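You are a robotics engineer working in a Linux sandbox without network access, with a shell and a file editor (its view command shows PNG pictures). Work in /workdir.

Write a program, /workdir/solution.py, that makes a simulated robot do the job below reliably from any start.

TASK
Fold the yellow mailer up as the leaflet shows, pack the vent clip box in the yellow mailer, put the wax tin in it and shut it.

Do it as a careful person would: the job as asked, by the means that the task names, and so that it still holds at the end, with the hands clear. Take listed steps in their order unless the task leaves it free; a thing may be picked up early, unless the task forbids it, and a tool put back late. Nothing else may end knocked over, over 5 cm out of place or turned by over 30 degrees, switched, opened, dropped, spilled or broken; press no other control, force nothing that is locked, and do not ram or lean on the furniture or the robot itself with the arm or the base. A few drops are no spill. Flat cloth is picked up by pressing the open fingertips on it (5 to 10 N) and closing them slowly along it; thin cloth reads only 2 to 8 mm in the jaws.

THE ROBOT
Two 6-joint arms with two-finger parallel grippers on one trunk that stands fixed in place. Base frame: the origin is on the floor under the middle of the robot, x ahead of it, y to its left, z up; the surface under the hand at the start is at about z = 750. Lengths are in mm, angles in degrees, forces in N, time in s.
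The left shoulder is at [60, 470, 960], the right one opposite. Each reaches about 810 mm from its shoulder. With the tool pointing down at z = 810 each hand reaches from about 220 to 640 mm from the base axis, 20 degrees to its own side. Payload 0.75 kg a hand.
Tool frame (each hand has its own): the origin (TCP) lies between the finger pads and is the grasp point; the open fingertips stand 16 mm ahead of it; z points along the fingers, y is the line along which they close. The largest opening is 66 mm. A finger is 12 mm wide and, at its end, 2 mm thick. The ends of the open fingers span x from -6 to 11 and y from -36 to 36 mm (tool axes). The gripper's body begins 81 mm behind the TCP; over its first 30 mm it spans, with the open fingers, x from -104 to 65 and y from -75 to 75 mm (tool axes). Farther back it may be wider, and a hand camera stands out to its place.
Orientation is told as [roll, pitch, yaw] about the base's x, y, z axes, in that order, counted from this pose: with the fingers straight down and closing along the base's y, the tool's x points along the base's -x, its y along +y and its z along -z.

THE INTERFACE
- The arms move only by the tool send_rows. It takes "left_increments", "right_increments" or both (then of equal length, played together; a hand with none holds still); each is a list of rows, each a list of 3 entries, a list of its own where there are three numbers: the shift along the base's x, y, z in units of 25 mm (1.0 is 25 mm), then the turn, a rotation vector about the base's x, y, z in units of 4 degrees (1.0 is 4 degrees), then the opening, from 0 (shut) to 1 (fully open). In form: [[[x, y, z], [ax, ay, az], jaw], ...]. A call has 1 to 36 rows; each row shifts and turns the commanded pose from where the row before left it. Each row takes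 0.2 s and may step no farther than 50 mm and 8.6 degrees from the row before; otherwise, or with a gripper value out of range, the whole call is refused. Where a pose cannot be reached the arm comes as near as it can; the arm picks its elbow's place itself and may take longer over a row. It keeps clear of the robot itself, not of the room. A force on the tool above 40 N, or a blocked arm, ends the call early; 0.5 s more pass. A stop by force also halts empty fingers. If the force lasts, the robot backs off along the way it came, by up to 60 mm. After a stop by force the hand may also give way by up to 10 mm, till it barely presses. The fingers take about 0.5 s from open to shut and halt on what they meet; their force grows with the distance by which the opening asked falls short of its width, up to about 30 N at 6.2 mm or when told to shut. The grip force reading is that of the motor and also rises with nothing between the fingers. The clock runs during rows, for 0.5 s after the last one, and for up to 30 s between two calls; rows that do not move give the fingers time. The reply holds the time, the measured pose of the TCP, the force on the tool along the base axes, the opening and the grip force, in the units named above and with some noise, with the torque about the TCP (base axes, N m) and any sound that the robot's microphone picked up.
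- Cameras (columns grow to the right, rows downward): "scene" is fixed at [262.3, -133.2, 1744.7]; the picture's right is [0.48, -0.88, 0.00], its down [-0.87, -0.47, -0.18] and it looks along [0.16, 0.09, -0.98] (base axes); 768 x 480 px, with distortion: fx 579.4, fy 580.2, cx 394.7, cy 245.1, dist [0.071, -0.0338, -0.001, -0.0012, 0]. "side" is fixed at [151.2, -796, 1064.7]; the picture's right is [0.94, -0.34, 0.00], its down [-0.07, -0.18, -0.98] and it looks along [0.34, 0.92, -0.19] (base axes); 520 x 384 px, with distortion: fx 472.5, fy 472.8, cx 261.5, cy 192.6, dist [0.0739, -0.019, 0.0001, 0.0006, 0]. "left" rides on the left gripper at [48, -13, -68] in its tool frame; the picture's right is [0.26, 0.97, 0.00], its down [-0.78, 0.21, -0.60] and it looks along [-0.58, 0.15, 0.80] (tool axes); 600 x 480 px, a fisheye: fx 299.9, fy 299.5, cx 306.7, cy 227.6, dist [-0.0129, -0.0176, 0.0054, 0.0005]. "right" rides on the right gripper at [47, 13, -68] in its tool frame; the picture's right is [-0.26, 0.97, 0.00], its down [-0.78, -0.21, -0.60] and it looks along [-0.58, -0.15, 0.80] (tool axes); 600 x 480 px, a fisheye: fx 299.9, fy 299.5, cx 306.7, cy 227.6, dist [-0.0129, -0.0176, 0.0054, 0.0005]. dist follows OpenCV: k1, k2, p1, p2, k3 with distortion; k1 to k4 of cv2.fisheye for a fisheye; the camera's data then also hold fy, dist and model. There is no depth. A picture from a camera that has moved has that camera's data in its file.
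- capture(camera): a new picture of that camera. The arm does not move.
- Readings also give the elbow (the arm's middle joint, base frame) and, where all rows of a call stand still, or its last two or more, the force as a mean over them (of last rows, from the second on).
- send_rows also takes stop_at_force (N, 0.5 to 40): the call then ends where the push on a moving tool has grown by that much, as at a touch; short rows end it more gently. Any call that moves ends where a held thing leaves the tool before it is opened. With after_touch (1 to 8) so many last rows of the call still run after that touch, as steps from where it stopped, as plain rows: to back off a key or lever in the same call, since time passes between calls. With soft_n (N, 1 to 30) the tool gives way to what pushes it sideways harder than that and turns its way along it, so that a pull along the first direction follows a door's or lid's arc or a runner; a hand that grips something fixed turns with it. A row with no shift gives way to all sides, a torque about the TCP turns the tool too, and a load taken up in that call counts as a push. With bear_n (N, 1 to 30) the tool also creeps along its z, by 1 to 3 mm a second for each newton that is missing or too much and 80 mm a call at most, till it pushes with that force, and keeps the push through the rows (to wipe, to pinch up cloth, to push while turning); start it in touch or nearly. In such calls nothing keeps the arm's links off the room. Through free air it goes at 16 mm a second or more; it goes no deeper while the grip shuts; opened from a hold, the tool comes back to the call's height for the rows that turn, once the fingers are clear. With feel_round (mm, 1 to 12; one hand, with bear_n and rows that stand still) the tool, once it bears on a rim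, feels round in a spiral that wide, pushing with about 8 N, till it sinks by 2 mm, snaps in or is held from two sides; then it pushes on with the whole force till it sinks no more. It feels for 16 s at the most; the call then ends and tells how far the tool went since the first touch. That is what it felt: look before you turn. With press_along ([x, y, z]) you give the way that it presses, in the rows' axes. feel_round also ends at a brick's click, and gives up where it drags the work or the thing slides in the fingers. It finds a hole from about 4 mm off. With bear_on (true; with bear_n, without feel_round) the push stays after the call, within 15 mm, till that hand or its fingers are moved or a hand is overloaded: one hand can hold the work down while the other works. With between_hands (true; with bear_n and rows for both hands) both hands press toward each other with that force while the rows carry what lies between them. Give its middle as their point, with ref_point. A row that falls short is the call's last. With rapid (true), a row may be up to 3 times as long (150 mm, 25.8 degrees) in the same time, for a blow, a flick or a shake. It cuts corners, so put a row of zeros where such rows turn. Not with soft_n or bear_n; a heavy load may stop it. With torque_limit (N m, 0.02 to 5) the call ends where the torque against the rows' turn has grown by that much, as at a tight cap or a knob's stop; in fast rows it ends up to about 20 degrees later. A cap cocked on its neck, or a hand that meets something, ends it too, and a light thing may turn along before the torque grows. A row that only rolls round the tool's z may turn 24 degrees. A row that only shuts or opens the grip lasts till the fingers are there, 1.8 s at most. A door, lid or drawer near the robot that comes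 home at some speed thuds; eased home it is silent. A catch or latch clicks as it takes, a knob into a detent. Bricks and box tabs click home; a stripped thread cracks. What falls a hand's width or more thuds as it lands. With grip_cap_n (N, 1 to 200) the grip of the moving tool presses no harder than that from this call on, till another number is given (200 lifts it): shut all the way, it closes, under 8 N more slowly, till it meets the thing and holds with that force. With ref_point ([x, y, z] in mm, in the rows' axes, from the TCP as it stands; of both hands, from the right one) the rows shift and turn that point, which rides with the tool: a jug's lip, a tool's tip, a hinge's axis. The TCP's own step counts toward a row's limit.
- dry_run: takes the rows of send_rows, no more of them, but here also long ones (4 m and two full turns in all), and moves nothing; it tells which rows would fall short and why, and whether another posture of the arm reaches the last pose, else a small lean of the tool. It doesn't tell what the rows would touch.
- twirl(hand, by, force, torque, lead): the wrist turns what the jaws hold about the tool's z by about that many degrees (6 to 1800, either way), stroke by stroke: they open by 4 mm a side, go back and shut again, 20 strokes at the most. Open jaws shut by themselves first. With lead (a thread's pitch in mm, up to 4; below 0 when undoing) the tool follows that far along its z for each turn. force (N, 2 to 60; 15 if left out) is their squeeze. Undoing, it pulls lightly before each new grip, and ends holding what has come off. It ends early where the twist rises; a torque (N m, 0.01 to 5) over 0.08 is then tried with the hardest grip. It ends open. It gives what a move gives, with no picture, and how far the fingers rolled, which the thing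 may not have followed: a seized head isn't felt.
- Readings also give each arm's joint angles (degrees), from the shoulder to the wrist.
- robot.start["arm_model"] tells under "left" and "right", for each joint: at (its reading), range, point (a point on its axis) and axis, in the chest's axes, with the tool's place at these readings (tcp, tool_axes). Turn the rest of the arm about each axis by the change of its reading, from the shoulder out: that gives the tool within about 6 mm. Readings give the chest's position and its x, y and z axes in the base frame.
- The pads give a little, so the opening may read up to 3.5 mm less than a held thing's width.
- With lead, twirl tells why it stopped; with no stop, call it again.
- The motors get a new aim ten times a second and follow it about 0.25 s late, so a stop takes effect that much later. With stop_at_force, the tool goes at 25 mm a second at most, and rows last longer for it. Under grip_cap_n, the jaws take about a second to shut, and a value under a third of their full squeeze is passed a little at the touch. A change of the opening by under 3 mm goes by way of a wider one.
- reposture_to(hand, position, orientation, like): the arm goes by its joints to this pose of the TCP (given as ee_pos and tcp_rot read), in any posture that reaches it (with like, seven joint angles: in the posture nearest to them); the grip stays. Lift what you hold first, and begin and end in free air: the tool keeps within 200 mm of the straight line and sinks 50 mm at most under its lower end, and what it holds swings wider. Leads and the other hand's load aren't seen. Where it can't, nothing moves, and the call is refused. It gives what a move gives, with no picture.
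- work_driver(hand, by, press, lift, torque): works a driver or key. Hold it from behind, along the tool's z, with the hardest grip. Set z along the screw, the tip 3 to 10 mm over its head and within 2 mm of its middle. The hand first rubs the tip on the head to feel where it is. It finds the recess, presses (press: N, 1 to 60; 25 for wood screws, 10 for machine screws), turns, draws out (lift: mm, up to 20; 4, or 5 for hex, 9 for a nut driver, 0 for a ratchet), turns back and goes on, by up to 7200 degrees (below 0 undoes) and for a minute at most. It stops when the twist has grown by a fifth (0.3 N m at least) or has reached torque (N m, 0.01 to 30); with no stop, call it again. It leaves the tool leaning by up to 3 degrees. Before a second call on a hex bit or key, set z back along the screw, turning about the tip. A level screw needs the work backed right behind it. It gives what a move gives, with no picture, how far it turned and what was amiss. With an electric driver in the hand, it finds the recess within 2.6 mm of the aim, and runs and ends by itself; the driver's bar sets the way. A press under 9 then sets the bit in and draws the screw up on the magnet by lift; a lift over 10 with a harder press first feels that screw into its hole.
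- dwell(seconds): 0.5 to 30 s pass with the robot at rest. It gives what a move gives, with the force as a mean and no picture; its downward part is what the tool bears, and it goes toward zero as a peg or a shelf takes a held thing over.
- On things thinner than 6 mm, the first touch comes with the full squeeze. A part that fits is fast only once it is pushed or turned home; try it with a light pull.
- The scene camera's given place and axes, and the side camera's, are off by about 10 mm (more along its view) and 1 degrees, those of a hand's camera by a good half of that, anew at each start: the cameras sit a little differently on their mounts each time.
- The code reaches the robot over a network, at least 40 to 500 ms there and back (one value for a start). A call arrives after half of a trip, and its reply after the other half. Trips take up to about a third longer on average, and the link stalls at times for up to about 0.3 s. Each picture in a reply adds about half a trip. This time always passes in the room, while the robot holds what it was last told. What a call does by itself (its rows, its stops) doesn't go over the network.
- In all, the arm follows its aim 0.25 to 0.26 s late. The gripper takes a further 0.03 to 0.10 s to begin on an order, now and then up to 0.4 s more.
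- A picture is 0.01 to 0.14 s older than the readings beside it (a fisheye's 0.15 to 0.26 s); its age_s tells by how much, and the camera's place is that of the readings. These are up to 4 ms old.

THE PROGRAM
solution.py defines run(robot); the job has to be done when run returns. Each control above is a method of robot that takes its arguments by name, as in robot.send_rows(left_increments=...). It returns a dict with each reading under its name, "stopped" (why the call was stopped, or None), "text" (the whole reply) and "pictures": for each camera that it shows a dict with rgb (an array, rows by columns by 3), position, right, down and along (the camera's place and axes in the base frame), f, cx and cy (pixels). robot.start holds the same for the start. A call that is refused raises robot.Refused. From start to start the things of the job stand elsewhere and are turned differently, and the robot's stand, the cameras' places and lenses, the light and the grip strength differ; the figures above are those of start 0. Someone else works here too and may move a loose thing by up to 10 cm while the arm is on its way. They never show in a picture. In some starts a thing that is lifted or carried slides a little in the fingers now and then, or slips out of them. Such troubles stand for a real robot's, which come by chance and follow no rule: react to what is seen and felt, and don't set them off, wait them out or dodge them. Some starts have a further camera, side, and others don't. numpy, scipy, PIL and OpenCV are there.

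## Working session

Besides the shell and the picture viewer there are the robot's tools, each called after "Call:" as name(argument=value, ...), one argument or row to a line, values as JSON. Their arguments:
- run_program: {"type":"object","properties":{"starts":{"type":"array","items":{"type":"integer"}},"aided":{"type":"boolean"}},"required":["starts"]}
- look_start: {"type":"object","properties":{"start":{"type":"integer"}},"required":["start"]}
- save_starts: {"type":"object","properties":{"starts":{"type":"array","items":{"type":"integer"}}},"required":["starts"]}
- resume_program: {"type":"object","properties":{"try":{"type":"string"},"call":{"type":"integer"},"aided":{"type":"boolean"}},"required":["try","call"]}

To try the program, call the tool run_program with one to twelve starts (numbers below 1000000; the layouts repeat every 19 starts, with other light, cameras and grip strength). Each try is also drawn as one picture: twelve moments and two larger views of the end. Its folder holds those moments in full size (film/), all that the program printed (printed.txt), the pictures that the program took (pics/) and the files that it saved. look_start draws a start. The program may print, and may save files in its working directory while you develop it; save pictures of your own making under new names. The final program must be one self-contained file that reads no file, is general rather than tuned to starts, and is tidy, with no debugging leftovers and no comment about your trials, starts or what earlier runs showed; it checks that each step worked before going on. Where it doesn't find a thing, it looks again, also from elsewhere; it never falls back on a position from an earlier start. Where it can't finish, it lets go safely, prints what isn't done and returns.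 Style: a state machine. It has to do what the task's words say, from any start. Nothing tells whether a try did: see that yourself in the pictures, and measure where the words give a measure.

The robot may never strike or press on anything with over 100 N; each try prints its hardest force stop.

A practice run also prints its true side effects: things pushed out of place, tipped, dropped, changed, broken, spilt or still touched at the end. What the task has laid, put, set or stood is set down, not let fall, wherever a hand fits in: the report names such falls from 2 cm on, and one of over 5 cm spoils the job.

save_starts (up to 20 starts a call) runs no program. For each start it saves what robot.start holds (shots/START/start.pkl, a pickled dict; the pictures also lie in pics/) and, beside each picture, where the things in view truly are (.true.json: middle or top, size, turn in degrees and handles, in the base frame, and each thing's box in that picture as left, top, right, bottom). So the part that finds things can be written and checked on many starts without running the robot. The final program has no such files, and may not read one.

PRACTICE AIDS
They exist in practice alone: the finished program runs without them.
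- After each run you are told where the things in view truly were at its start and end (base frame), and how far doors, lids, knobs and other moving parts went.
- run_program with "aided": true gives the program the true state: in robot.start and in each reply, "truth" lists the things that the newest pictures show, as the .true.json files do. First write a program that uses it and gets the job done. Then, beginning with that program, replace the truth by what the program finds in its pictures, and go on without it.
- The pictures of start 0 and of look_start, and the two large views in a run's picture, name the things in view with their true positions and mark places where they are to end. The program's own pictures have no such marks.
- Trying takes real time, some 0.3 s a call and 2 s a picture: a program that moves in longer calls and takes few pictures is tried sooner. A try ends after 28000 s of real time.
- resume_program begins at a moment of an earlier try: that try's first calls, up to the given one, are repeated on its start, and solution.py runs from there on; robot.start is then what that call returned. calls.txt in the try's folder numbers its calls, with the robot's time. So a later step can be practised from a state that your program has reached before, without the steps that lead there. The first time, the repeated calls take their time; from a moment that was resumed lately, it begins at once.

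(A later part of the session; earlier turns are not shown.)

```bash
cd /workdir && cat src/kin.py src/motion.py src/moves.py
```

```text
def arm_frames(hand, q):
    """Points and axes of the six joints, and the tool's pose, at joint angles q (degrees)."""
    s = SIDE[hand]
    axes = [-s * Z, Y, Y, Z, Y, Z]
    links = [(60, s * 470, 960), (0, 0, 0), (60, 0, 300), (0, 0, 300), (0, 0, 0), (0, 0, 0)]
    axes[3], axes[5] = -s * Z, -s * Z
    t = np.eye(4)
    points, directions = [], []
    for link, axis, angle in zip(links, axes, q):
        t = t @ pose(turn(axis, angle), link)
        points.append(t[:3, 3])
        directions.append(t[:3, :3] @ axis)
    return np.array(points), np.array(directions), t @ pose(None, (0, 0, 199.7))


def tool_pose(hand, q):
    return arm_frames(hand, q)[2]


def solve_joints(hand, target, near):
    """Joint angles that put the tool at target; the wrist is kept nearest to the angles near."""
    s = SIDE[hand]
    w = target[:3, 3] - 199.7 * target[:3, 2] - (60, s * 470, 960)
    upper, fore, crook = math.hypot(60, 300), 300.0, math.atan2(60, 300)
    span = min(np.linalg.norm(w), upper + fore - 0.01)
    bend = math.acos(np.clip((span ** 2 - upper ** 2 - fore ** 2) / (2 * upper * fore), -1, 1))
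    lean = math.atan2(math.hypot(w[0], w[1]), w[2])
    lean -= math.atan2(fore * math.sin(bend), upper + fore * math.cos(bend))
    q = np.degrees([-s * math.atan2(w[1], w[0]), lean - crook, bend + crook])
    r = (turn(Z, -s * q[0]) @ turn(Y, q[1] + q[2])).T @ target[:3, :3]
    wrists = []
    for flip in (1, -1):
        pitch = math.atan2(flip * math.hypot(r[0, 2], r[1, 2]), r[2, 2])
        roll = math.atan2(flip * r[1, 2], flip * r[0, 2])
        spin = math.atan2(flip * r[2, 1], -flip * r[2, 0])
        wrist = np.degrees([-s * roll, pitch, -s * spin])
        wrists.append(near[3:] + (wrist - near[3:] + 180) % 360 - 180)
    return np.r_[q, min(wrists, key=lambda a: np.abs(a - near[3:]).sum())]


def usual_joints(hand, target):
    """Joint angles for target with the wrist bent the way it is at the start."""
    q = solve_joints(hand, target, np.zeros(6))
    if q[4] < 0:
        q = q * (1, 1, 1, 1, -1, 1) + (0, 0, 0, 180, 0, 180)
    return (q + 180) % 360 - 180


def jacobian(hand, q):
    """Shift of the TCP (mm) and turn of the tool (degrees) for one degree of each joint."""
    points, axes, tool = arm_frames(hand, q)
    return np.r_[np.cross(axes, tool[:3, 3] - points).T * math.pi / 180, axes.T]


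def weight_torques(hand, q):
    """Rough torques (N m) with which the motors bear the arm's own weight."""
    p, axes, tool = arm_frames(hand, q)
    masses = [(0.8, 1, p[1] + 0.68 * (p[2] - p[1])), (0.32, 2, p[2] + 0.35 * (p[3] - p[2])),
              (0.41, 3, p[2] + 0.84 * (p[3] - p[2])), (0.115, 4, p[3] + 45 * tool[:3, 2]),
              (0.75, 5, p[3] + 100 * tool[:3, 2] - 10 * tool[:3, 0])]
    torques = np.zeros(6)
    for mass, link, centre in masses:
        arms = centre - p[:link + 1]
        torques[:link + 1] += (axes[:link + 1, 0] * arms[:, 1] - axes[:link + 1, 1] * arms[:, 0]) * mass * 0.00981
    return torques


def facing(along, camera_side):
    """Tool axes: fingers point along `along`, the hand camera sits toward `camera_side`."""
    z = unit(along)
    x = unit(np.asarray(camera_side, float) - z * np.dot(camera_side, z))
    return np.array([x, np.cross(z, x), z]).T


def between(a, b, t):
    """The pose a share t of the way from a to b."""
    rotation = from_rotvec(to_rotvec(b[:3, :3] @ a[:3, :3].T) * t) @ a[:3, :3]
    return pose(rotation, a[:3, 3] + (b[:3, 3] - a[:3, 3]) * t)


# ---------------------------------------------------------------- moving the arms

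FULL_GAP = 66.0
SAG = np.array([0, 0.148, 0.125, 0.5, 0.45, 0.3])          # degrees per N m of weight
PLAY = np.array([0.15, 0.19, 0.15, 0.14, 0.17, 0.08])      # degrees a joint trails by friction
PLAY_BY_LOAD = np.array([0, 0.078, 0.07, 0.1, 0.2, 0])
STIFFNESS = np.array([1.5, 4.6, 4.0, 0.5, 1.5, 0.5])       # N m per degree


class Trouble(Exception):
    """A step could not be done."""


class Arm:
    """One arm: its true pose from the readings, and commands that make up for sag and friction."""

    def __init__(self, hand, reply):
        self.hand = hand
        self.side = SIDE[hand]
        self.bias = np.zeros(6)
        self.mount = NOMINAL_MOUNT[hand]
        self.gap = FULL_GAP
        self.read(reply)
        self.reset()

    def read(self, reply):
        near = np.delete(np.array(reply[self.hand + '_joint angles'], float), 2)
        self.q = solve_joints(self.hand, reading_pose(reply, self.hand), near)
        self.width = reply[self.hand + '_width']
        self.grip = reply[self.hand + '_grasp_force']
        self.force = np.array(reply[self.hand + '_ft_force'], float)

    def reset(self):
        self.goal = self.q.copy()
        self.trail = np.zeros(6)
        self.push = np.zeros(3)
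        self.sent = self.command(self.q, self.trail, self.push)

    @property
    def tool(self):
        return tool_pose(self.hand, self.q + self.bias)

    @property
    def aim(self):
        return tool_pose(self.hand, self.goal + self.bias)

    def command(self, q, trail, push):
        weight = weight_torques(self.hand, q)
        torque = jacobian(self.hand, q)[:3].T @ push * (0.18 / math.pi)
        return q + SAG * weight + trail * (PLAY + PLAY_BY_LOAD * np.abs(weight)) + torque / STIFFNESS

    def rows(self, steps, free):
        """Rows for steps of (true pose, gap in mm, push in N)."""
        rows = []
        last = self.q if free else self.goal
        before = tool_pose(self.hand, self.sent)
        for target, self.gap, self.push in steps:
            self.goal = solve_joints(self.hand, target, self.goal + self.bias) - self.bias
            self.trail = np.clip(self.trail + (self.goal - last) / 0.12, -1, 1)
            last = self.goal
            self.sent = self.command(self.goal, self.trail, self.push)
            after = tool_pose(self.hand, self.sent)
            rows.append([((after[:3, 3] - before[:3, 3]) / 25).tolist(),
                         (to_rotvec(after[:3, :3] @ before[:3, :3].T) / 4).tolist(),
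                         float(np.clip(self.gap / FULL_GAP, 0, 1))])
            before = after
        return rows

    def learn(self):
        """After a move through free air, what is left of the error is put down to the command."""
        self.sent = self.sent + 0.7 * (self.q - self.goal)


class Path:
    """Steps for one arm, one for each row, built up from where the arm was last sent.

    With a frame, poses and pushes are given in it, written for the right hand and mirrored for the left.
    """

    def __init__(self, arm, frame=None):
        self.arm = arm
        self.flip = MIRROR if frame is not None and arm.side > 0 else np.eye(4)
        self.frame = np.eye(4) if frame is None else frame @ self.flip
        self.end, self.gap, self.push = arm.aim, arm.gap, arm.push
        self.steps = []

    @property
    def here(self):
        return inverse(self.frame) @ self.end @ self.flip

    def to(self, target=None, gap=None, push=None, speed=25.0, rows=1):
        target = self.end if target is None else self.frame @ target @ self.flip
        gap = self.gap if gap is None else gap
        push = self.push if push is None else self.frame[:3, :3] @ np.asarray(push, float)
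        length = np.linalg.norm(target[:3, 3] - self.end[:3, 3])
        angle = np.linalg.norm(to_rotvec(target[:3, :3] @ self.end[:3, :3].T))
        count = max(rows, math.ceil(length / speed), math.ceil(angle / min(5.5, 1.0 + speed / 2)))
        for k in range(1, count + 1):
            t = k / count
            self.steps.append((between(self.end, target, t), self.gap + (gap - self.gap) * t,
                               self.push + (push - self.push) * t))
        self.end, self.gap, self.push = target, gap, push
        return self

    def swing(self, target, gap=None):
        """Go to a pose joint by joint, so that the wrist turns the way that its range allows."""
        hand = self.arm.hand
        first, last = usual_joints(hand, self.end), usual_joints(hand, self.frame @ target @ self.flip)
        poses = [tool_pose(hand, q) for q in np.linspace(first, last, int(np.abs(last - first).max() / 5) + 2)[1:]]
        self.to(gap=gap, push=(0, 0, 0))
        return self.through([inverse(self.frame) @ p @ self.flip for p in poses])

    def by(self, shift, **options):
        return self.to(pose(None, shift) @ self.here, **options)

    def through(self, targets, **options):
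        for target in targets:
            self.to(target, **options)
        return self

    def wait(self, rows):
        self.steps += [(self.end, self.gap, self.push)] * rows
        return self


class Body:
    """The robot's two arms and its cameras."""

    def __init__(self, robot):
        self.robot = robot
        self.arms = {hand: Arm(hand, robot.start) for hand in HANDS}
        self.cameras = list(robot.start['pictures'])
        self.heard = ''

    def send(self, *paths, free=False):
        """Play the paths together. Free paths touch nothing, so their errors can be learnt from."""
        count = max(len(path.steps) for path in paths)
        for path in paths:
            path.wait(count - len(path.steps))
        self.heard = ''
        first = 0
        while first < count:
            reply = self.robot.send_rows(**{
                path.arm.hand + '_increments': path.arm.rows(path.steps[first:first + 36], free and first == 0)
                for path in paths})
            self.heard += reply['text']
            for arm in self.arms.values():
                arm.read(reply)
            short = max(map(float, re.findall(r'short by ([\d.]+) mm', reply['text'])), default=0.0)
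            if reply['stopped'] or short > 6:
                for path in paths:
                    path.arm.reset()
                if 'left the tool' not in (reply['stopped'] or ''):
                    raise Trouble('a move ended early (%s)' % (reply['stopped'] or 'out of reach'))
                first += int(re.search(r'row (\d+)', reply['stopped']).group(1))
            else:
                first += 36
        if free:
            for path in paths:
                path.arm.learn()

    def move(self, *paths, within=None):
        """Move through free air, and if asked settle to within so many mm."""
        self.send(*(path.wait(1) for path in paths), free=True)
        for _ in range(3 if within else 0):
            late = [p.arm for p in paths if np.linalg.norm(p.arm.tool[:3, 3] - p.arm.aim[:3, 3]) > within]
            if late:
                self.send(*(Path(arm).wait(2) for arm in late), free=True)

    def picture(self, camera):
        return self.robot.capture(camera=camera)['pictures'][camera]


# ---------------------------------------------------------------- tool poses in the mailer's frame

MIRROR = np.diag([1.0, -1.0, 1.0, 1.0])


def sin(degrees):
    return math.sin(math.radians(degrees))


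def cos(degrees):
    return math.cos(math.radians(degrees))


def leaning(tilt, toward=0.0):
    """The way from the fingertips to the wrist: tilt off upright, toward 0 = to the right, 90 = away from the robot."""
    return np.array([sin(tilt) * sin(toward), -sin(tilt) * cos(toward), cos(tilt)])


def tip_at(point, shaft, camera_side, y=0.0):
    """The right hand's pose with the point y of the line between its fingertips at this place."""
    return pose(facing(-np.asarray(shaft, float), camera_side), point) @ pose(None, (-FINGER_X, -y, -TIP))


def for_side(side, local):
    """A pose written for the right hand, for the hand on this side."""
    return local if side < 0 else MIRROR @ local @ MIRROR


def pressing(u, v, z, tilt, toward):
    """Both fingertips level at height z, the hand leaning outward."""
    shaft = leaning(tilt, toward)
    return tip_at((u, v, z + 5 * sin(tilt)), shaft, shaft * (1, 1, 0))


def slanted(back, out):
    """The way from the fingertips to the wrist, leaning by these angles toward the robot and outward."""
    return unit((-math.tan(math.radians(back)), -math.tan(math.radians(out)), 1))


def on_front(angle, r, v, off=2.0):
    """A point r up the front wall and off outside its middle plane."""
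    return np.array([-HALF_DEPTH - r * cos(angle) - off * sin(angle), v, CARD / 2 + r * sin(angle) - off * cos(angle)])


def lifted(local, height):
    return pose(None, (0, 0, height)) @ local


def on_back(angle, r, v, off=2.0):
    return on_front(angle, r, v, off) * (-1, 1, 1)


def poking(point, tilt, toward, roll=0.0, y=0.0):
    """The fingertips at this point, the hand leaning outward with its camera underneath, then rolled."""
    shaft = leaning(tilt, toward)
    return tip_at(point, shaft, turn(shaft, roll) @ leaning(90, toward), y)


def hooking(point, back, out):
    """The near finger's tip at this point, the open hand closing along the mailer's depth."""
    return tip_at(point, slanted(back, out), -Y, FULL_GAP / 2)


def backed(local, distance):
    """A tool pose drawn back along its fingers."""
    return local @ pose(None, (0, 0, -distance))


def behind(panel, angles, u, v, off=2.0):
    """The point that lies off mm behind a panel's middle plane, at (u, v) of the flat blank."""
    return apply(panel_poses(angles)[panel], (u, v, CARD / 2 - off))


def inward(panel, angles):
    """The way in which a panel is pushed to fold it."""
    return panel_poses(angles)[panel][:3, 2]
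```

```bash
cd /workdir && cat src/fold.py
```

```text
NO_PUSH = (0, 0, 0)


def crease_force(angle, rest, length, r):
    """The force (N) that holds a crease of this length at this angle, r mm from it."""
    return min(angle - rest, 0.5 * angle) * length * 0.022 / r


def pinching(angle):
    """The front wall, standing at this angle, between the fingers."""
    return tip_at(on_front(angle, 30, -35, 0), turn(Y, angle - 90) @ leaning(18, 0), -Y)


def on_ears(wall, ear):
    """Pose and gap with which the fingers lie across the top edges of both ears."""
    u, v, z = behind('right back ear', {'back': wall, 'right back ear': ear}, HALF_DEPTH + 46.2, -EAR_HINGE - 34, 0)
    return poking((0, v, z), 66, 0) @ pose(None, (-8, 0, 15)), 2 * (u - 7.5)


def astride(z, v=-89, out=0):
    """A side wall between the fingers."""
    return tip_at((12 - z / 2, v, z), slanted(29, out), -X)


def on_strip(v):
    """Both fingertips on top of a side wall."""
    return pressing(-11, v, 61, 44, 0)


def on_lid(back=88):
    """The upright lid between the fingers, which reach down past the tuck."""
    return tip_at(behind('lid', {'back': back}, LID_HINGE + 72, -22, 0), turn(Y, 90 - back) @ leaning(25, 0), -Y)


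def at_wing(angle, toward, gap, back=88, e=32):
    """The near fingertip behind a lid wing; the far finger passes behind the lid."""
    angles = {'back': back, 'right wing': angle}
    point = behind('right wing', angles, LID_HINGE + 50, -WING_HINGE - e, 2.2)
    return poking(point, 66, toward, 0, gap / 2 + 0.7)


def with_tuck(lid, tuck):
    """The tuck between the fingers, which came down on it when it stood upright."""
    upright = tip_at(behind('tuck', {'back': 88}, TUCK_HINGE + 14, -22, 0), turn(Y, 2) @ leaning(22, 0), -Y)
    return panel_poses({'back': 88, 'lid': lid, 'tuck': tuck})['tuck'] @ inverse(panel_poses({'back': 88})['tuck']) @ upright


def on_tuck(lid, tuck):
    """A point on the tuck's outside."""
    return behind('tuck', {'back': 90, 'lid': lid, 'tuck': tuck}, TUCK_HINGE + 19, -10, 2.0)


def on_top(lid, s=19, off=2.0):
    """A point on the lid's outside, s mm from the tuck's crease."""
    return behind('lid', {'back': 90, 'lid': lid}, TUCK_HINGE - s, -10, off)


def lid_hand(point, lean, y):
    """The hand above the lid, closing along the mailer's depth and leaning toward the robot."""
    return tip_at(point, turn(Y, -lean) @ leaning(14 - min(lean, 10) / 3, 0), -Y, y)


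def on_corner(lid, tuck):
    """Pose and gap with the near fingertip on the tuck and the far one on the lid."""
    near, far = on_tuck(lid, tuck), on_top(lid)
    line = far - near
    return lid_hand((near + far) / 2, math.degrees(math.atan2(line[2], line[0])), 0), np.linalg.norm(line)


def packing(point, along):
    """The fingertips at this point, the hand leaning back from the way that its camera faces."""
    return tip_at(point, Z * cos(17) - np.asarray(along) * sin(17), along)


class Folding(Job):
    def path(self, arm):
        return Path(arm, self.frame)

    def press(self, arm, local, force):
        self.body.send(self.path(arm).to(local, push=(0, 0, -force), speed=5).wait(1))

    def raise_front(self):
        body, L, R, path = self.body, self.left, self.right, self.path
        v, hold = -35, pressing(12, -25, 2, 36, 10)
        body.move(path(L).to(lifted(hold, 60), gap=50).to(lifted(hold, 12)),
                  path(R).to(hooking((-109, v, 70), 12, 8), gap=FULL_GAP).to(hooking((-109, v, 20), 12, 8)), within=1.5)
        self.press(L, hold, 14)
        body.move(path(R).to(hooking((-109, v, 3), 12, 8), speed=6).to(hooking((-107, v, -8), 13, 8), speed=4))
        lift = path(R).to(hooking((-100, v, -7), 15, 8), speed=2).wait(1)
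        lift.to(hooking((-97, v, 2), 17, 8), speed=3).to(hooking((-93, v, 12), 20, 10), speed=3)
        for angle, back, out in ((30, 25, 12), (45, 30, 14), (60, 28, 15), (80, 24, 15)):
            lift.to(hooking(on_front(angle, 47, v), back, out), speed=5,
                    push=crease_force(angle, 0, 180, 55) * np.array((sin(angle), 0, cos(angle))))
        body.send(lift.wait(2))
        self.see('front up', 'right', a=R, y=33)
        body.move(path(R).to(hooking((-100, v, 30), 25, 15), push=NO_PUSH, speed=8))

    def crease_back(self):
        body, L, R, path = self.body, self.left, self.right, self.path
        v, hold = -40, pressing(85, -35, 2, 38, 40)
        body.move(path(L).by((0, 0, 25), push=NO_PUSH, speed=8).to(lifted(hold, 25), gap=20).to(lifted(hold, 10)),
                  path(R).to(hooking((-100, v, 18), 22, 12), speed=10), within=1.5)
        self.press(L, hold, 16)

        def tilting(angle):
            share = min(1, angle / 30)
            point = np.array((-86, v, 18)) * (1 - share) + share * np.array((-71, v, 33))
            return hooking(apply(about((HALF_DEPTH, 0, 0), Y, angle), point), 30 - angle / 4, 12 + angle / 8)

        lift = path(R)
        for angle in range(0, 76, 5):
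            lift.to(tilting(angle), push=np.array((sin(angle + 20), 0, cos(angle + 20))) * (1 + angle / 40), speed=8)
        body.send(lift.wait(25))
        self.see('tilted', 'right', 'side', a=R, y=33)
        body.send(path(R).through([tilting(angle) for angle in (65, 55, 45)], push=NO_PUSH, speed=10).by((-15, 0, 45)))
        body.move(path(R).to(hooking((-60, -90, 170), 15, 15)), path(L).by((0, 0, 30), push=NO_PUSH, speed=6))

    def lay_floor(self, tilt):
        body, L, path = self.body, self.left, self.path
        hold = pressing(0, -162, 2, 36, 0)

        def riding(angle):
            return pose(None, (76 - 76 * cos(angle), 0, 76 * sin(angle))) @ hold

        body.move(path(L).by((30, -60, 60)).to(lifted(riding(tilt), 60), gap=62).to(riding(tilt + 10)))
        body.send(path(L).through([riding(angle) for angle in np.linspace(tilt + 5, 5, 8)], speed=8))
        self.press(L, hold, 20)

    def overfold_front(self):
        body, R, path = self.body, self.right, self.path
        v = 30
        body.move(path(R).to(hooking((-108, v, 80), 20, 10)).to(hooking((-105, v, 18), 20, 10), speed=12))
        push = path(R)
        for angle, r, back in ((30, 48, 25), (45, 46, 30), (60, 47, 28), (80, 50, 24), (100, 50, 20), (120, 50, 18), (130, 50, 18), (140, 50, 18)):
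            push.to(hooking(on_front(angle, r, v), back, 10), speed=6,
                    push=crease_force(angle, 30, 180, 52) * np.array((sin(angle), 0, cos(angle))))
        body.send(push.wait(2))
        self.see('f140', 'right.', a=R, y=33)
        self.body.robot.dwell(seconds=7)
        body.move(path(R).through([hooking(on_front(angle, 50, v), 18, 10) for angle in (120, 100, 80, 70)], push=NO_PUSH, speed=12).by((0, 0, 50)))

    def overfold_back(self):
        body, R, path = self.body, self.right, self.path
        entry = poking(on_back(self.angles['back'], 148, -58, 28), 70, 5, -40)
        outside = pose(None, (0, -85, 0)) @ entry
        body.move(path(R).to(pose(None, (-90, -20, 70)) @ outside, gap=0).to(outside).to(entry, speed=15))
        self.see('entry', 'right', a=R)
        push = path(R)
        for angle, r, v, tilt, toward, roll in ((45, 146, -58, 70, 8, -40), (55, 140, -58, 68, 20, -38), (70, 110, -58, 62, 36, -35), (88, 70, -58, 52, 42, -30), (105, 54, -55, 42, 40, -22),
                                                (120, 52, -55, 35, 35, -10), (130, 52, -55, 32, 32, -5), (140, 52, -55, 30, 30, 0)):
            push.to(poking(on_back(angle, r, v, 3), tilt, toward, roll), speed=6,
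                    push=crease_force(angle, 40, 180, r) * np.array((-sin(angle), 0, cos(angle))))
            if angle in(70,105): body.send(push); self.see('b%d'%angle,'right','side',a=R); push=path(R)
        body.send(push.wait(2))
        self.see('b140', 'right', 'side', a=R)
        self.body.robot.dwell(seconds=7)
        back = path(R)
        for angle, tilt, toward in ((120, 35, 35), (100, 45, 40), (85, 50, 42), (72, 55, 42)):
            back.to(poking(on_back(angle, 52, -60, 3), tilt, toward, -20), push=NO_PUSH, speed=12)
        body.move(back.by((10, -100, 20)))

    def hold_flap(self, arm):
        hold = pressing(0, -162, 2, 36, 0)
        self.body.move(self.path(arm).to(lifted(pose(None, (0, -30, 0)) @ hold, 60), gap=62).to(lifted(hold, 12)))
        self.press(arm, hold, 18)

    def fold_ear(self, arm, wall):
        body, path = self.body, self.path
        ear, way, rest = 'right %s ear' % wall, (-1 if wall == 'front' else 1), self.angles[wall]

        def at(angle, e=32, off=2.5, flex=0):
            angles = {wall: rest + flex, ear: angle}
            return poking(behind(ear, angles, way * (HALF_DEPTH + 18), -EAR_HINGE - e, off), 52, 0), inward(ear, angles)

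        body.move(path(arm).to(lifted(at(0, 70, 22)[0], 10), gap=0, speed=20).to(at(0, 30, 22)[0], speed=12))
        push = path(arm)
        for angle in (0, 20, 40, 60, 80, 100, 115, 130, 142):
            force = crease_force(angle, 0, 53, 32)
            place, normal = at(angle, flex=8 * min(1, angle / 60))
            push.to(place, push=force * normal, speed=6)
        body.send(push.wait(2))
        self.see(wall + ' ear', arm.hand, a=arm)
        body.robot.dwell(seconds=7)
        body.move(path(arm).through([at(angle, flex=4)[0] for angle in (120, 100, 80)], push=NO_PUSH, speed=10).by((0, -55, 8)))

    def pinch_front(self, arm):
        body, path, pinch = self.body, self.path, pinching(self.angles['front'])
        body.move(path(arm).to(backed(pinch, 75), gap=30).to(backed(pinch, 38), speed=15), within=1.5)
        body.move(path(arm).to(pinch, speed=10))
        body.send(path(arm).to(gap=0, rows=3).wait(2))

    def get_under_flap(self, arm, holder):
        body, path, pinch = self.body, self.path, pinching(self.angles['front'])
        under = tip_at((-12, -202, 9), slanted(-5, 48), -X)
        body.move(path(arm).to(pose(None, (0, -50, 50)) @ under, gap=0).to(pose(None, (0, -32, 0)) @ under),
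                  path(holder).to(lifted(pinch, 34), speed=6))
        self.see('lifted', 'side', a=arm)
        body.move(path(arm).to(under, speed=8))
        body.send(path(holder).to(pinch, speed=6).wait(1))
        self.see('under', arm.hand+'.', a=arm)

    def clamp_ears(self, arm):
        body, path, angles = self.body, self.path, self.angles
        wall = (angles['front'] + angles['back']) / 2
        ear = (angles[arm.hand + ' front ear'] + angles[arm.hand + ' back ear']) / 2
        place, gap = on_ears(wall, ear)
        body.move(path(arm).to(lifted(place, 50), gap=gap).to(lifted(place, 10), speed=12), within=1.5)
        self.see('over', arm.hand, a=arm)
        clamp = path(arm).to(place, speed=4).to(push=(0, 0, -6), rows=2)
        for t in np.linspace(0.1, 1, 10):
            place, gap = on_ears(wall + (94 - wall) * t, ear + (104 - ear) * t)
            clamp.to(place, gap=gap, push=(0, 0, -6 - 6 * t))
        place, gap = on_ears(89, 104)
        body.send(clamp.wait(2).to(place, gap=gap, push=(0, 0, -9), rows=3).wait(2))
        self.see('clamped', arm.hand, a=arm)

    def roll_side(self, arm):
        body, path = self.body, self.path
        roll = path(arm)
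        for outer, inner, s, tilt, back, gap in ((20, 4, 42, 48, -5, 0), (35, 8, 42, 48, -3, 0), (52, 14, 42, 46, 0, 10), (70, 24, 42, 42, 4, 35), (84, 36, 42, 36, 9, 54),
                                              (88, 47, 42, 28, 14, 54), (90, 60, 43, 18, 21, 48), (90, 72, 46, 10, 27, 40)):
            angles = {'right outer': outer, 'right top': inner, 'right inner': inner}
            point = behind('right inner', angles, -10 + inner / 8, -INNER_HINGE - s, 2.5)
            roll.to(tip_at(point, slanted(back, tilt), -X, gap / 2 + 0.7), gap=gap, speed=7)
            if inner in (14, 36, 72):
                body.send(roll.wait(1)); self.see('%d %d' % (outer, inner), arm.hand, a=arm, y=-arm.side*gap/2); roll = path(arm)

        body.send(path(arm).to(astride(17, -79, 3), gap=40, speed=4).to(astride(23), gap=12, rows=8).wait(2))
        self.see('in', arm.hand, a=arm)
        body.send(path(arm).to(gap=6).wait(2).to(astride(18), push=(0, 0, -14), rows=5).wait(2))
        self.see('down', arm.hand, a=arm)

    def leave_side(self, arm):
        self.body.move(self.path(arm).to(astride(23), push=NO_PUSH, rows=3).to(gap=30, rows=2).to(astride(50, -89, 6), speed=12).to(astride(80, -91, 14), speed=12))

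    def get_under_second(self, arm, holder):
        body, path = self.body, self.path
        grip = inverse(path(holder).frame) @ holder.tool @ path(holder).flip
        under = tip_at((-12, -202, 9), slanted(-5, 48), -X)
        edge = (0, -HALF_WIDTH - CARD / 2, 0)
        body.move(path(arm).to(lifted(backed(path(arm).here, 45), 20), push=NO_PUSH, speed=8).to(pose(None, (0, -50, 50)) @ under, gap=0).to(pose(None, (0, -32, 0)) @ under),
                  path(holder).to(grip, push=NO_PUSH, gap=0).wait(12).to(lifted(about(edge, X, 11) @ grip, 8), speed=3))
        self.see('lifted', 'side', a=arm)
        body.move(path(arm).to(under, speed=8))
        body.send(path(holder).to(about(grip[:3, 3] + TIP * grip[:3, 2], X, -4) @ grip, speed=3).to(push=(0, 0, -7), rows=2).wait(1))
        self.see('under', arm.hand, a=arm)

    def pack(self, arm, place, along, width, v):
        """Carry the thing at this place, lying along this line, into the mailer."""
        body, path = self.body, self.path
        options = [packing(np.r_[place, TABLE + 7], way) for way in along]
        goal = usual_joints(arm.hand, path(arm).to(packing((3, v, 40), X)).end)
        pick = min(options, key=lambda p: np.abs(usual_joints(arm.hand, p) - goal)[3:].sum())
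        print('pick', usual_joints(arm.hand, pick), goal)
        gate = packing((-35, -200, 150), X)
        body.move(path(arm).swing(gate, gap=FULL_GAP))
        body.move(Path(arm).swing(lifted(pick, 150)).to(lifted(pick, 35)), within=1.5)
        self.see('over', arm.hand, a=arm)
        body.move(Path(arm).to(pick, speed=8))
        body.send(Path(arm).to(gap=0, rows=4).wait(2))
        self.see('held', arm.hand+'.', a=arm)
        put = packing((3, v, CARD + 8), X)
        body.move(Path(arm).by((0, 0, 150), speed=15))
        body.move(path(arm).swing(gate).to(pose(None, (-20, 0, 100)) @ put).to(lifted(put, 75)), within=1.5)
        self.see('above', arm.hand, a=arm)
        body.move(path(arm).to(lifted(put, 10), speed=8), within=1.5)
        body.send(path(arm).to(put, push=(0, 0, -2), speed=3).wait(1).to(gap=width + 5, push=NO_PUSH).wait(3))
        self.see('put', arm.hand, a=arm)
        body.move(path(arm).to(lifted(put, 75), speed=10).by((-25, 0, 30)).to(gate))

    def hold_strip(self, arm, v=-88):
        hold = on_strip(v)
        self.body.move(self.path(arm).swing(pose(None, (-10, -25, 60)) @ hold, gap=46).to(lifted(hold, 10), speed=12), within=1.5)
        self.press(arm, hold, 22)

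    def hold_lid(self, arm):
        body, path, hold = self.body, self.path, on_lid()
        body.move(path(arm).swing(pose(None, (-10, -60, 10)) @ backed(hold, 105), gap=40).to(backed(hold, 100)).to(hold, speed=15), within=1.5)
        body.send(path(arm).to(gap=0, rows=3).wait(2).to(push=(0, 0, -12), rows=3).wait(1))

    def leave_lid(self, arm):
        self.body.move(self.path(arm).to(push=NO_PUSH, rows=2).to(gap=30, rows=2).to(backed(on_lid(), 100), speed=15).by((0, -110, 0)))

    def fold_wing(self, arm):
        body, path = self.body, self.path
        start = at_wing(0, 42, 10)
        body.move(path(arm).swing(pose(None, (-10, -100, 15)) @ start, gap=10).by((35, 30, 0)).to(pose(None, (14, 0, 0)) @ start, speed=12), within=2)
        self.see('behind', arm.hand+'.', a=arm)
        fold = path(arm)
        for angle, toward, gap in ((0, 42, 10), (30, 35, 14), (60, 25, 33), (90, 14, 42), (120, 8, 36), (140, 6, 26), (156, 5, 12)):
            fold.to(at_wing(angle, toward, gap), gap=gap, speed=6)
        body.send(fold.wait(2))
        self.see('w152', arm.hand, a=arm)
        body.robot.dwell(seconds=7)
        back = path(arm)
        for angle, toward, gap in ((140, 6, 28), (120, 8, 38), (90, 10, 46), (70, 10, 50)):
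            back.to(at_wing(angle, toward, gap), gap=gap, speed=10)
        body.move(back.by((0, -50, 15)))

    def crease_tuck(self, arm):
        body, path = self.body, self.path
        body.move(path(arm).to(push=NO_PUSH, rows=2).to(gap=14, rows=2).to(with_tuck(0, 0), speed=8), within=1.5)
        bend = path(arm).to(gap=0, rows=3).wait(1).to(push=(0, 0, -8), rows=2)
        for tuck in (10, 25, 40, 55, 70, 85):
            bend.to(with_tuck(7, tuck), push=(2, 0, -10), speed=6)
            if tuck == 40: body.send(bend); self.see('t40', 'side', 'left.', a=arm); bend = path(arm)
        body.send(bend.wait(2))
        self.see('t85', 'side', 'left.', a=arm)
        body.robot.dwell(seconds=4)
        body.send(path(arm).through([with_tuck(5, tuck) for tuck in (70, 52)], push=(0, 0, -3), speed=8).to(gap=24, push=NO_PUSH, rows=3))
        body.move(path(arm).to(backed(with_tuck(5, 52), 55), speed=12).by((0, 0, 50)))

    def close_lid(self, arm):
        body, path = self.body, self.path
        lid, tuck = self.angles['lid'] + self.angles['back'] - 90, self.angles['tuck']
        start = lid_hand(on_tuck(lid, tuck), -10, 21)
        body.move(path(arm).by((0, 0, 15)).swing(pose(None, (-15, 0, 60)) @ start, gap=40).to(lifted(start, 10), speed=12), within=1.5)
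        fold = path(arm).to(start, speed=4)
        for tuck, lean, gap in ((65, -10, 38), (80, -10, 36), (95, -12, 33), (108, -14, 28)):
            fold.to(lid_hand(on_tuck(10, tuck), lean, gap / 2 + 0.7), gap=gap, push=(1, 0, -5), speed=3)
            if tuck == 80: body.send(fold); self.see('f80', 'side', 'left.', a=arm); print(path(arm).here[:3,3]+16*path(arm).here[:3,2]); fold = path(arm)
        for lid, tuck, push in ((12, 118, (0, 0, -5)), (25, 118, (0, 0, -6)), (36, 118, (0, 0, -5)), (47, 118, (0, 0, -3)), (58, 118, (0, 0, -2)), (72, 112, (0, 0, -2))):
            place, gap = on_corner(lid, tuck)
            fold.to(place, gap=gap, push=push, speed=4)
            if lid not in (36,): body.send(fold.wait(1)); self.see('%d %d' % (lid, tuck), 'side', 'left.', a=arm); print(place[:3,3]+16*place[:3,2],gap); fold = path(arm)
        self.save('tucked')
        home = path(arm)
        for lid, lean, gap in ((73, 18, 36), (80, 10, 46), (86, 10, 48), (91, 12, 48)):
            home.to(lid_hand(on_top(lid), lean, -gap / 2 - 0.7), gap=gap, push=(0, 0, -3 - (lid - 60) / 5), speed=4)
            if lid == 80: body.send(home); self.see('80', 'side', 'left.', a=arm); home = path(arm)
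        body.send(home.wait(2))
        self.see('home', 'side', 'left.', a=arm)
        self.save('home')
```

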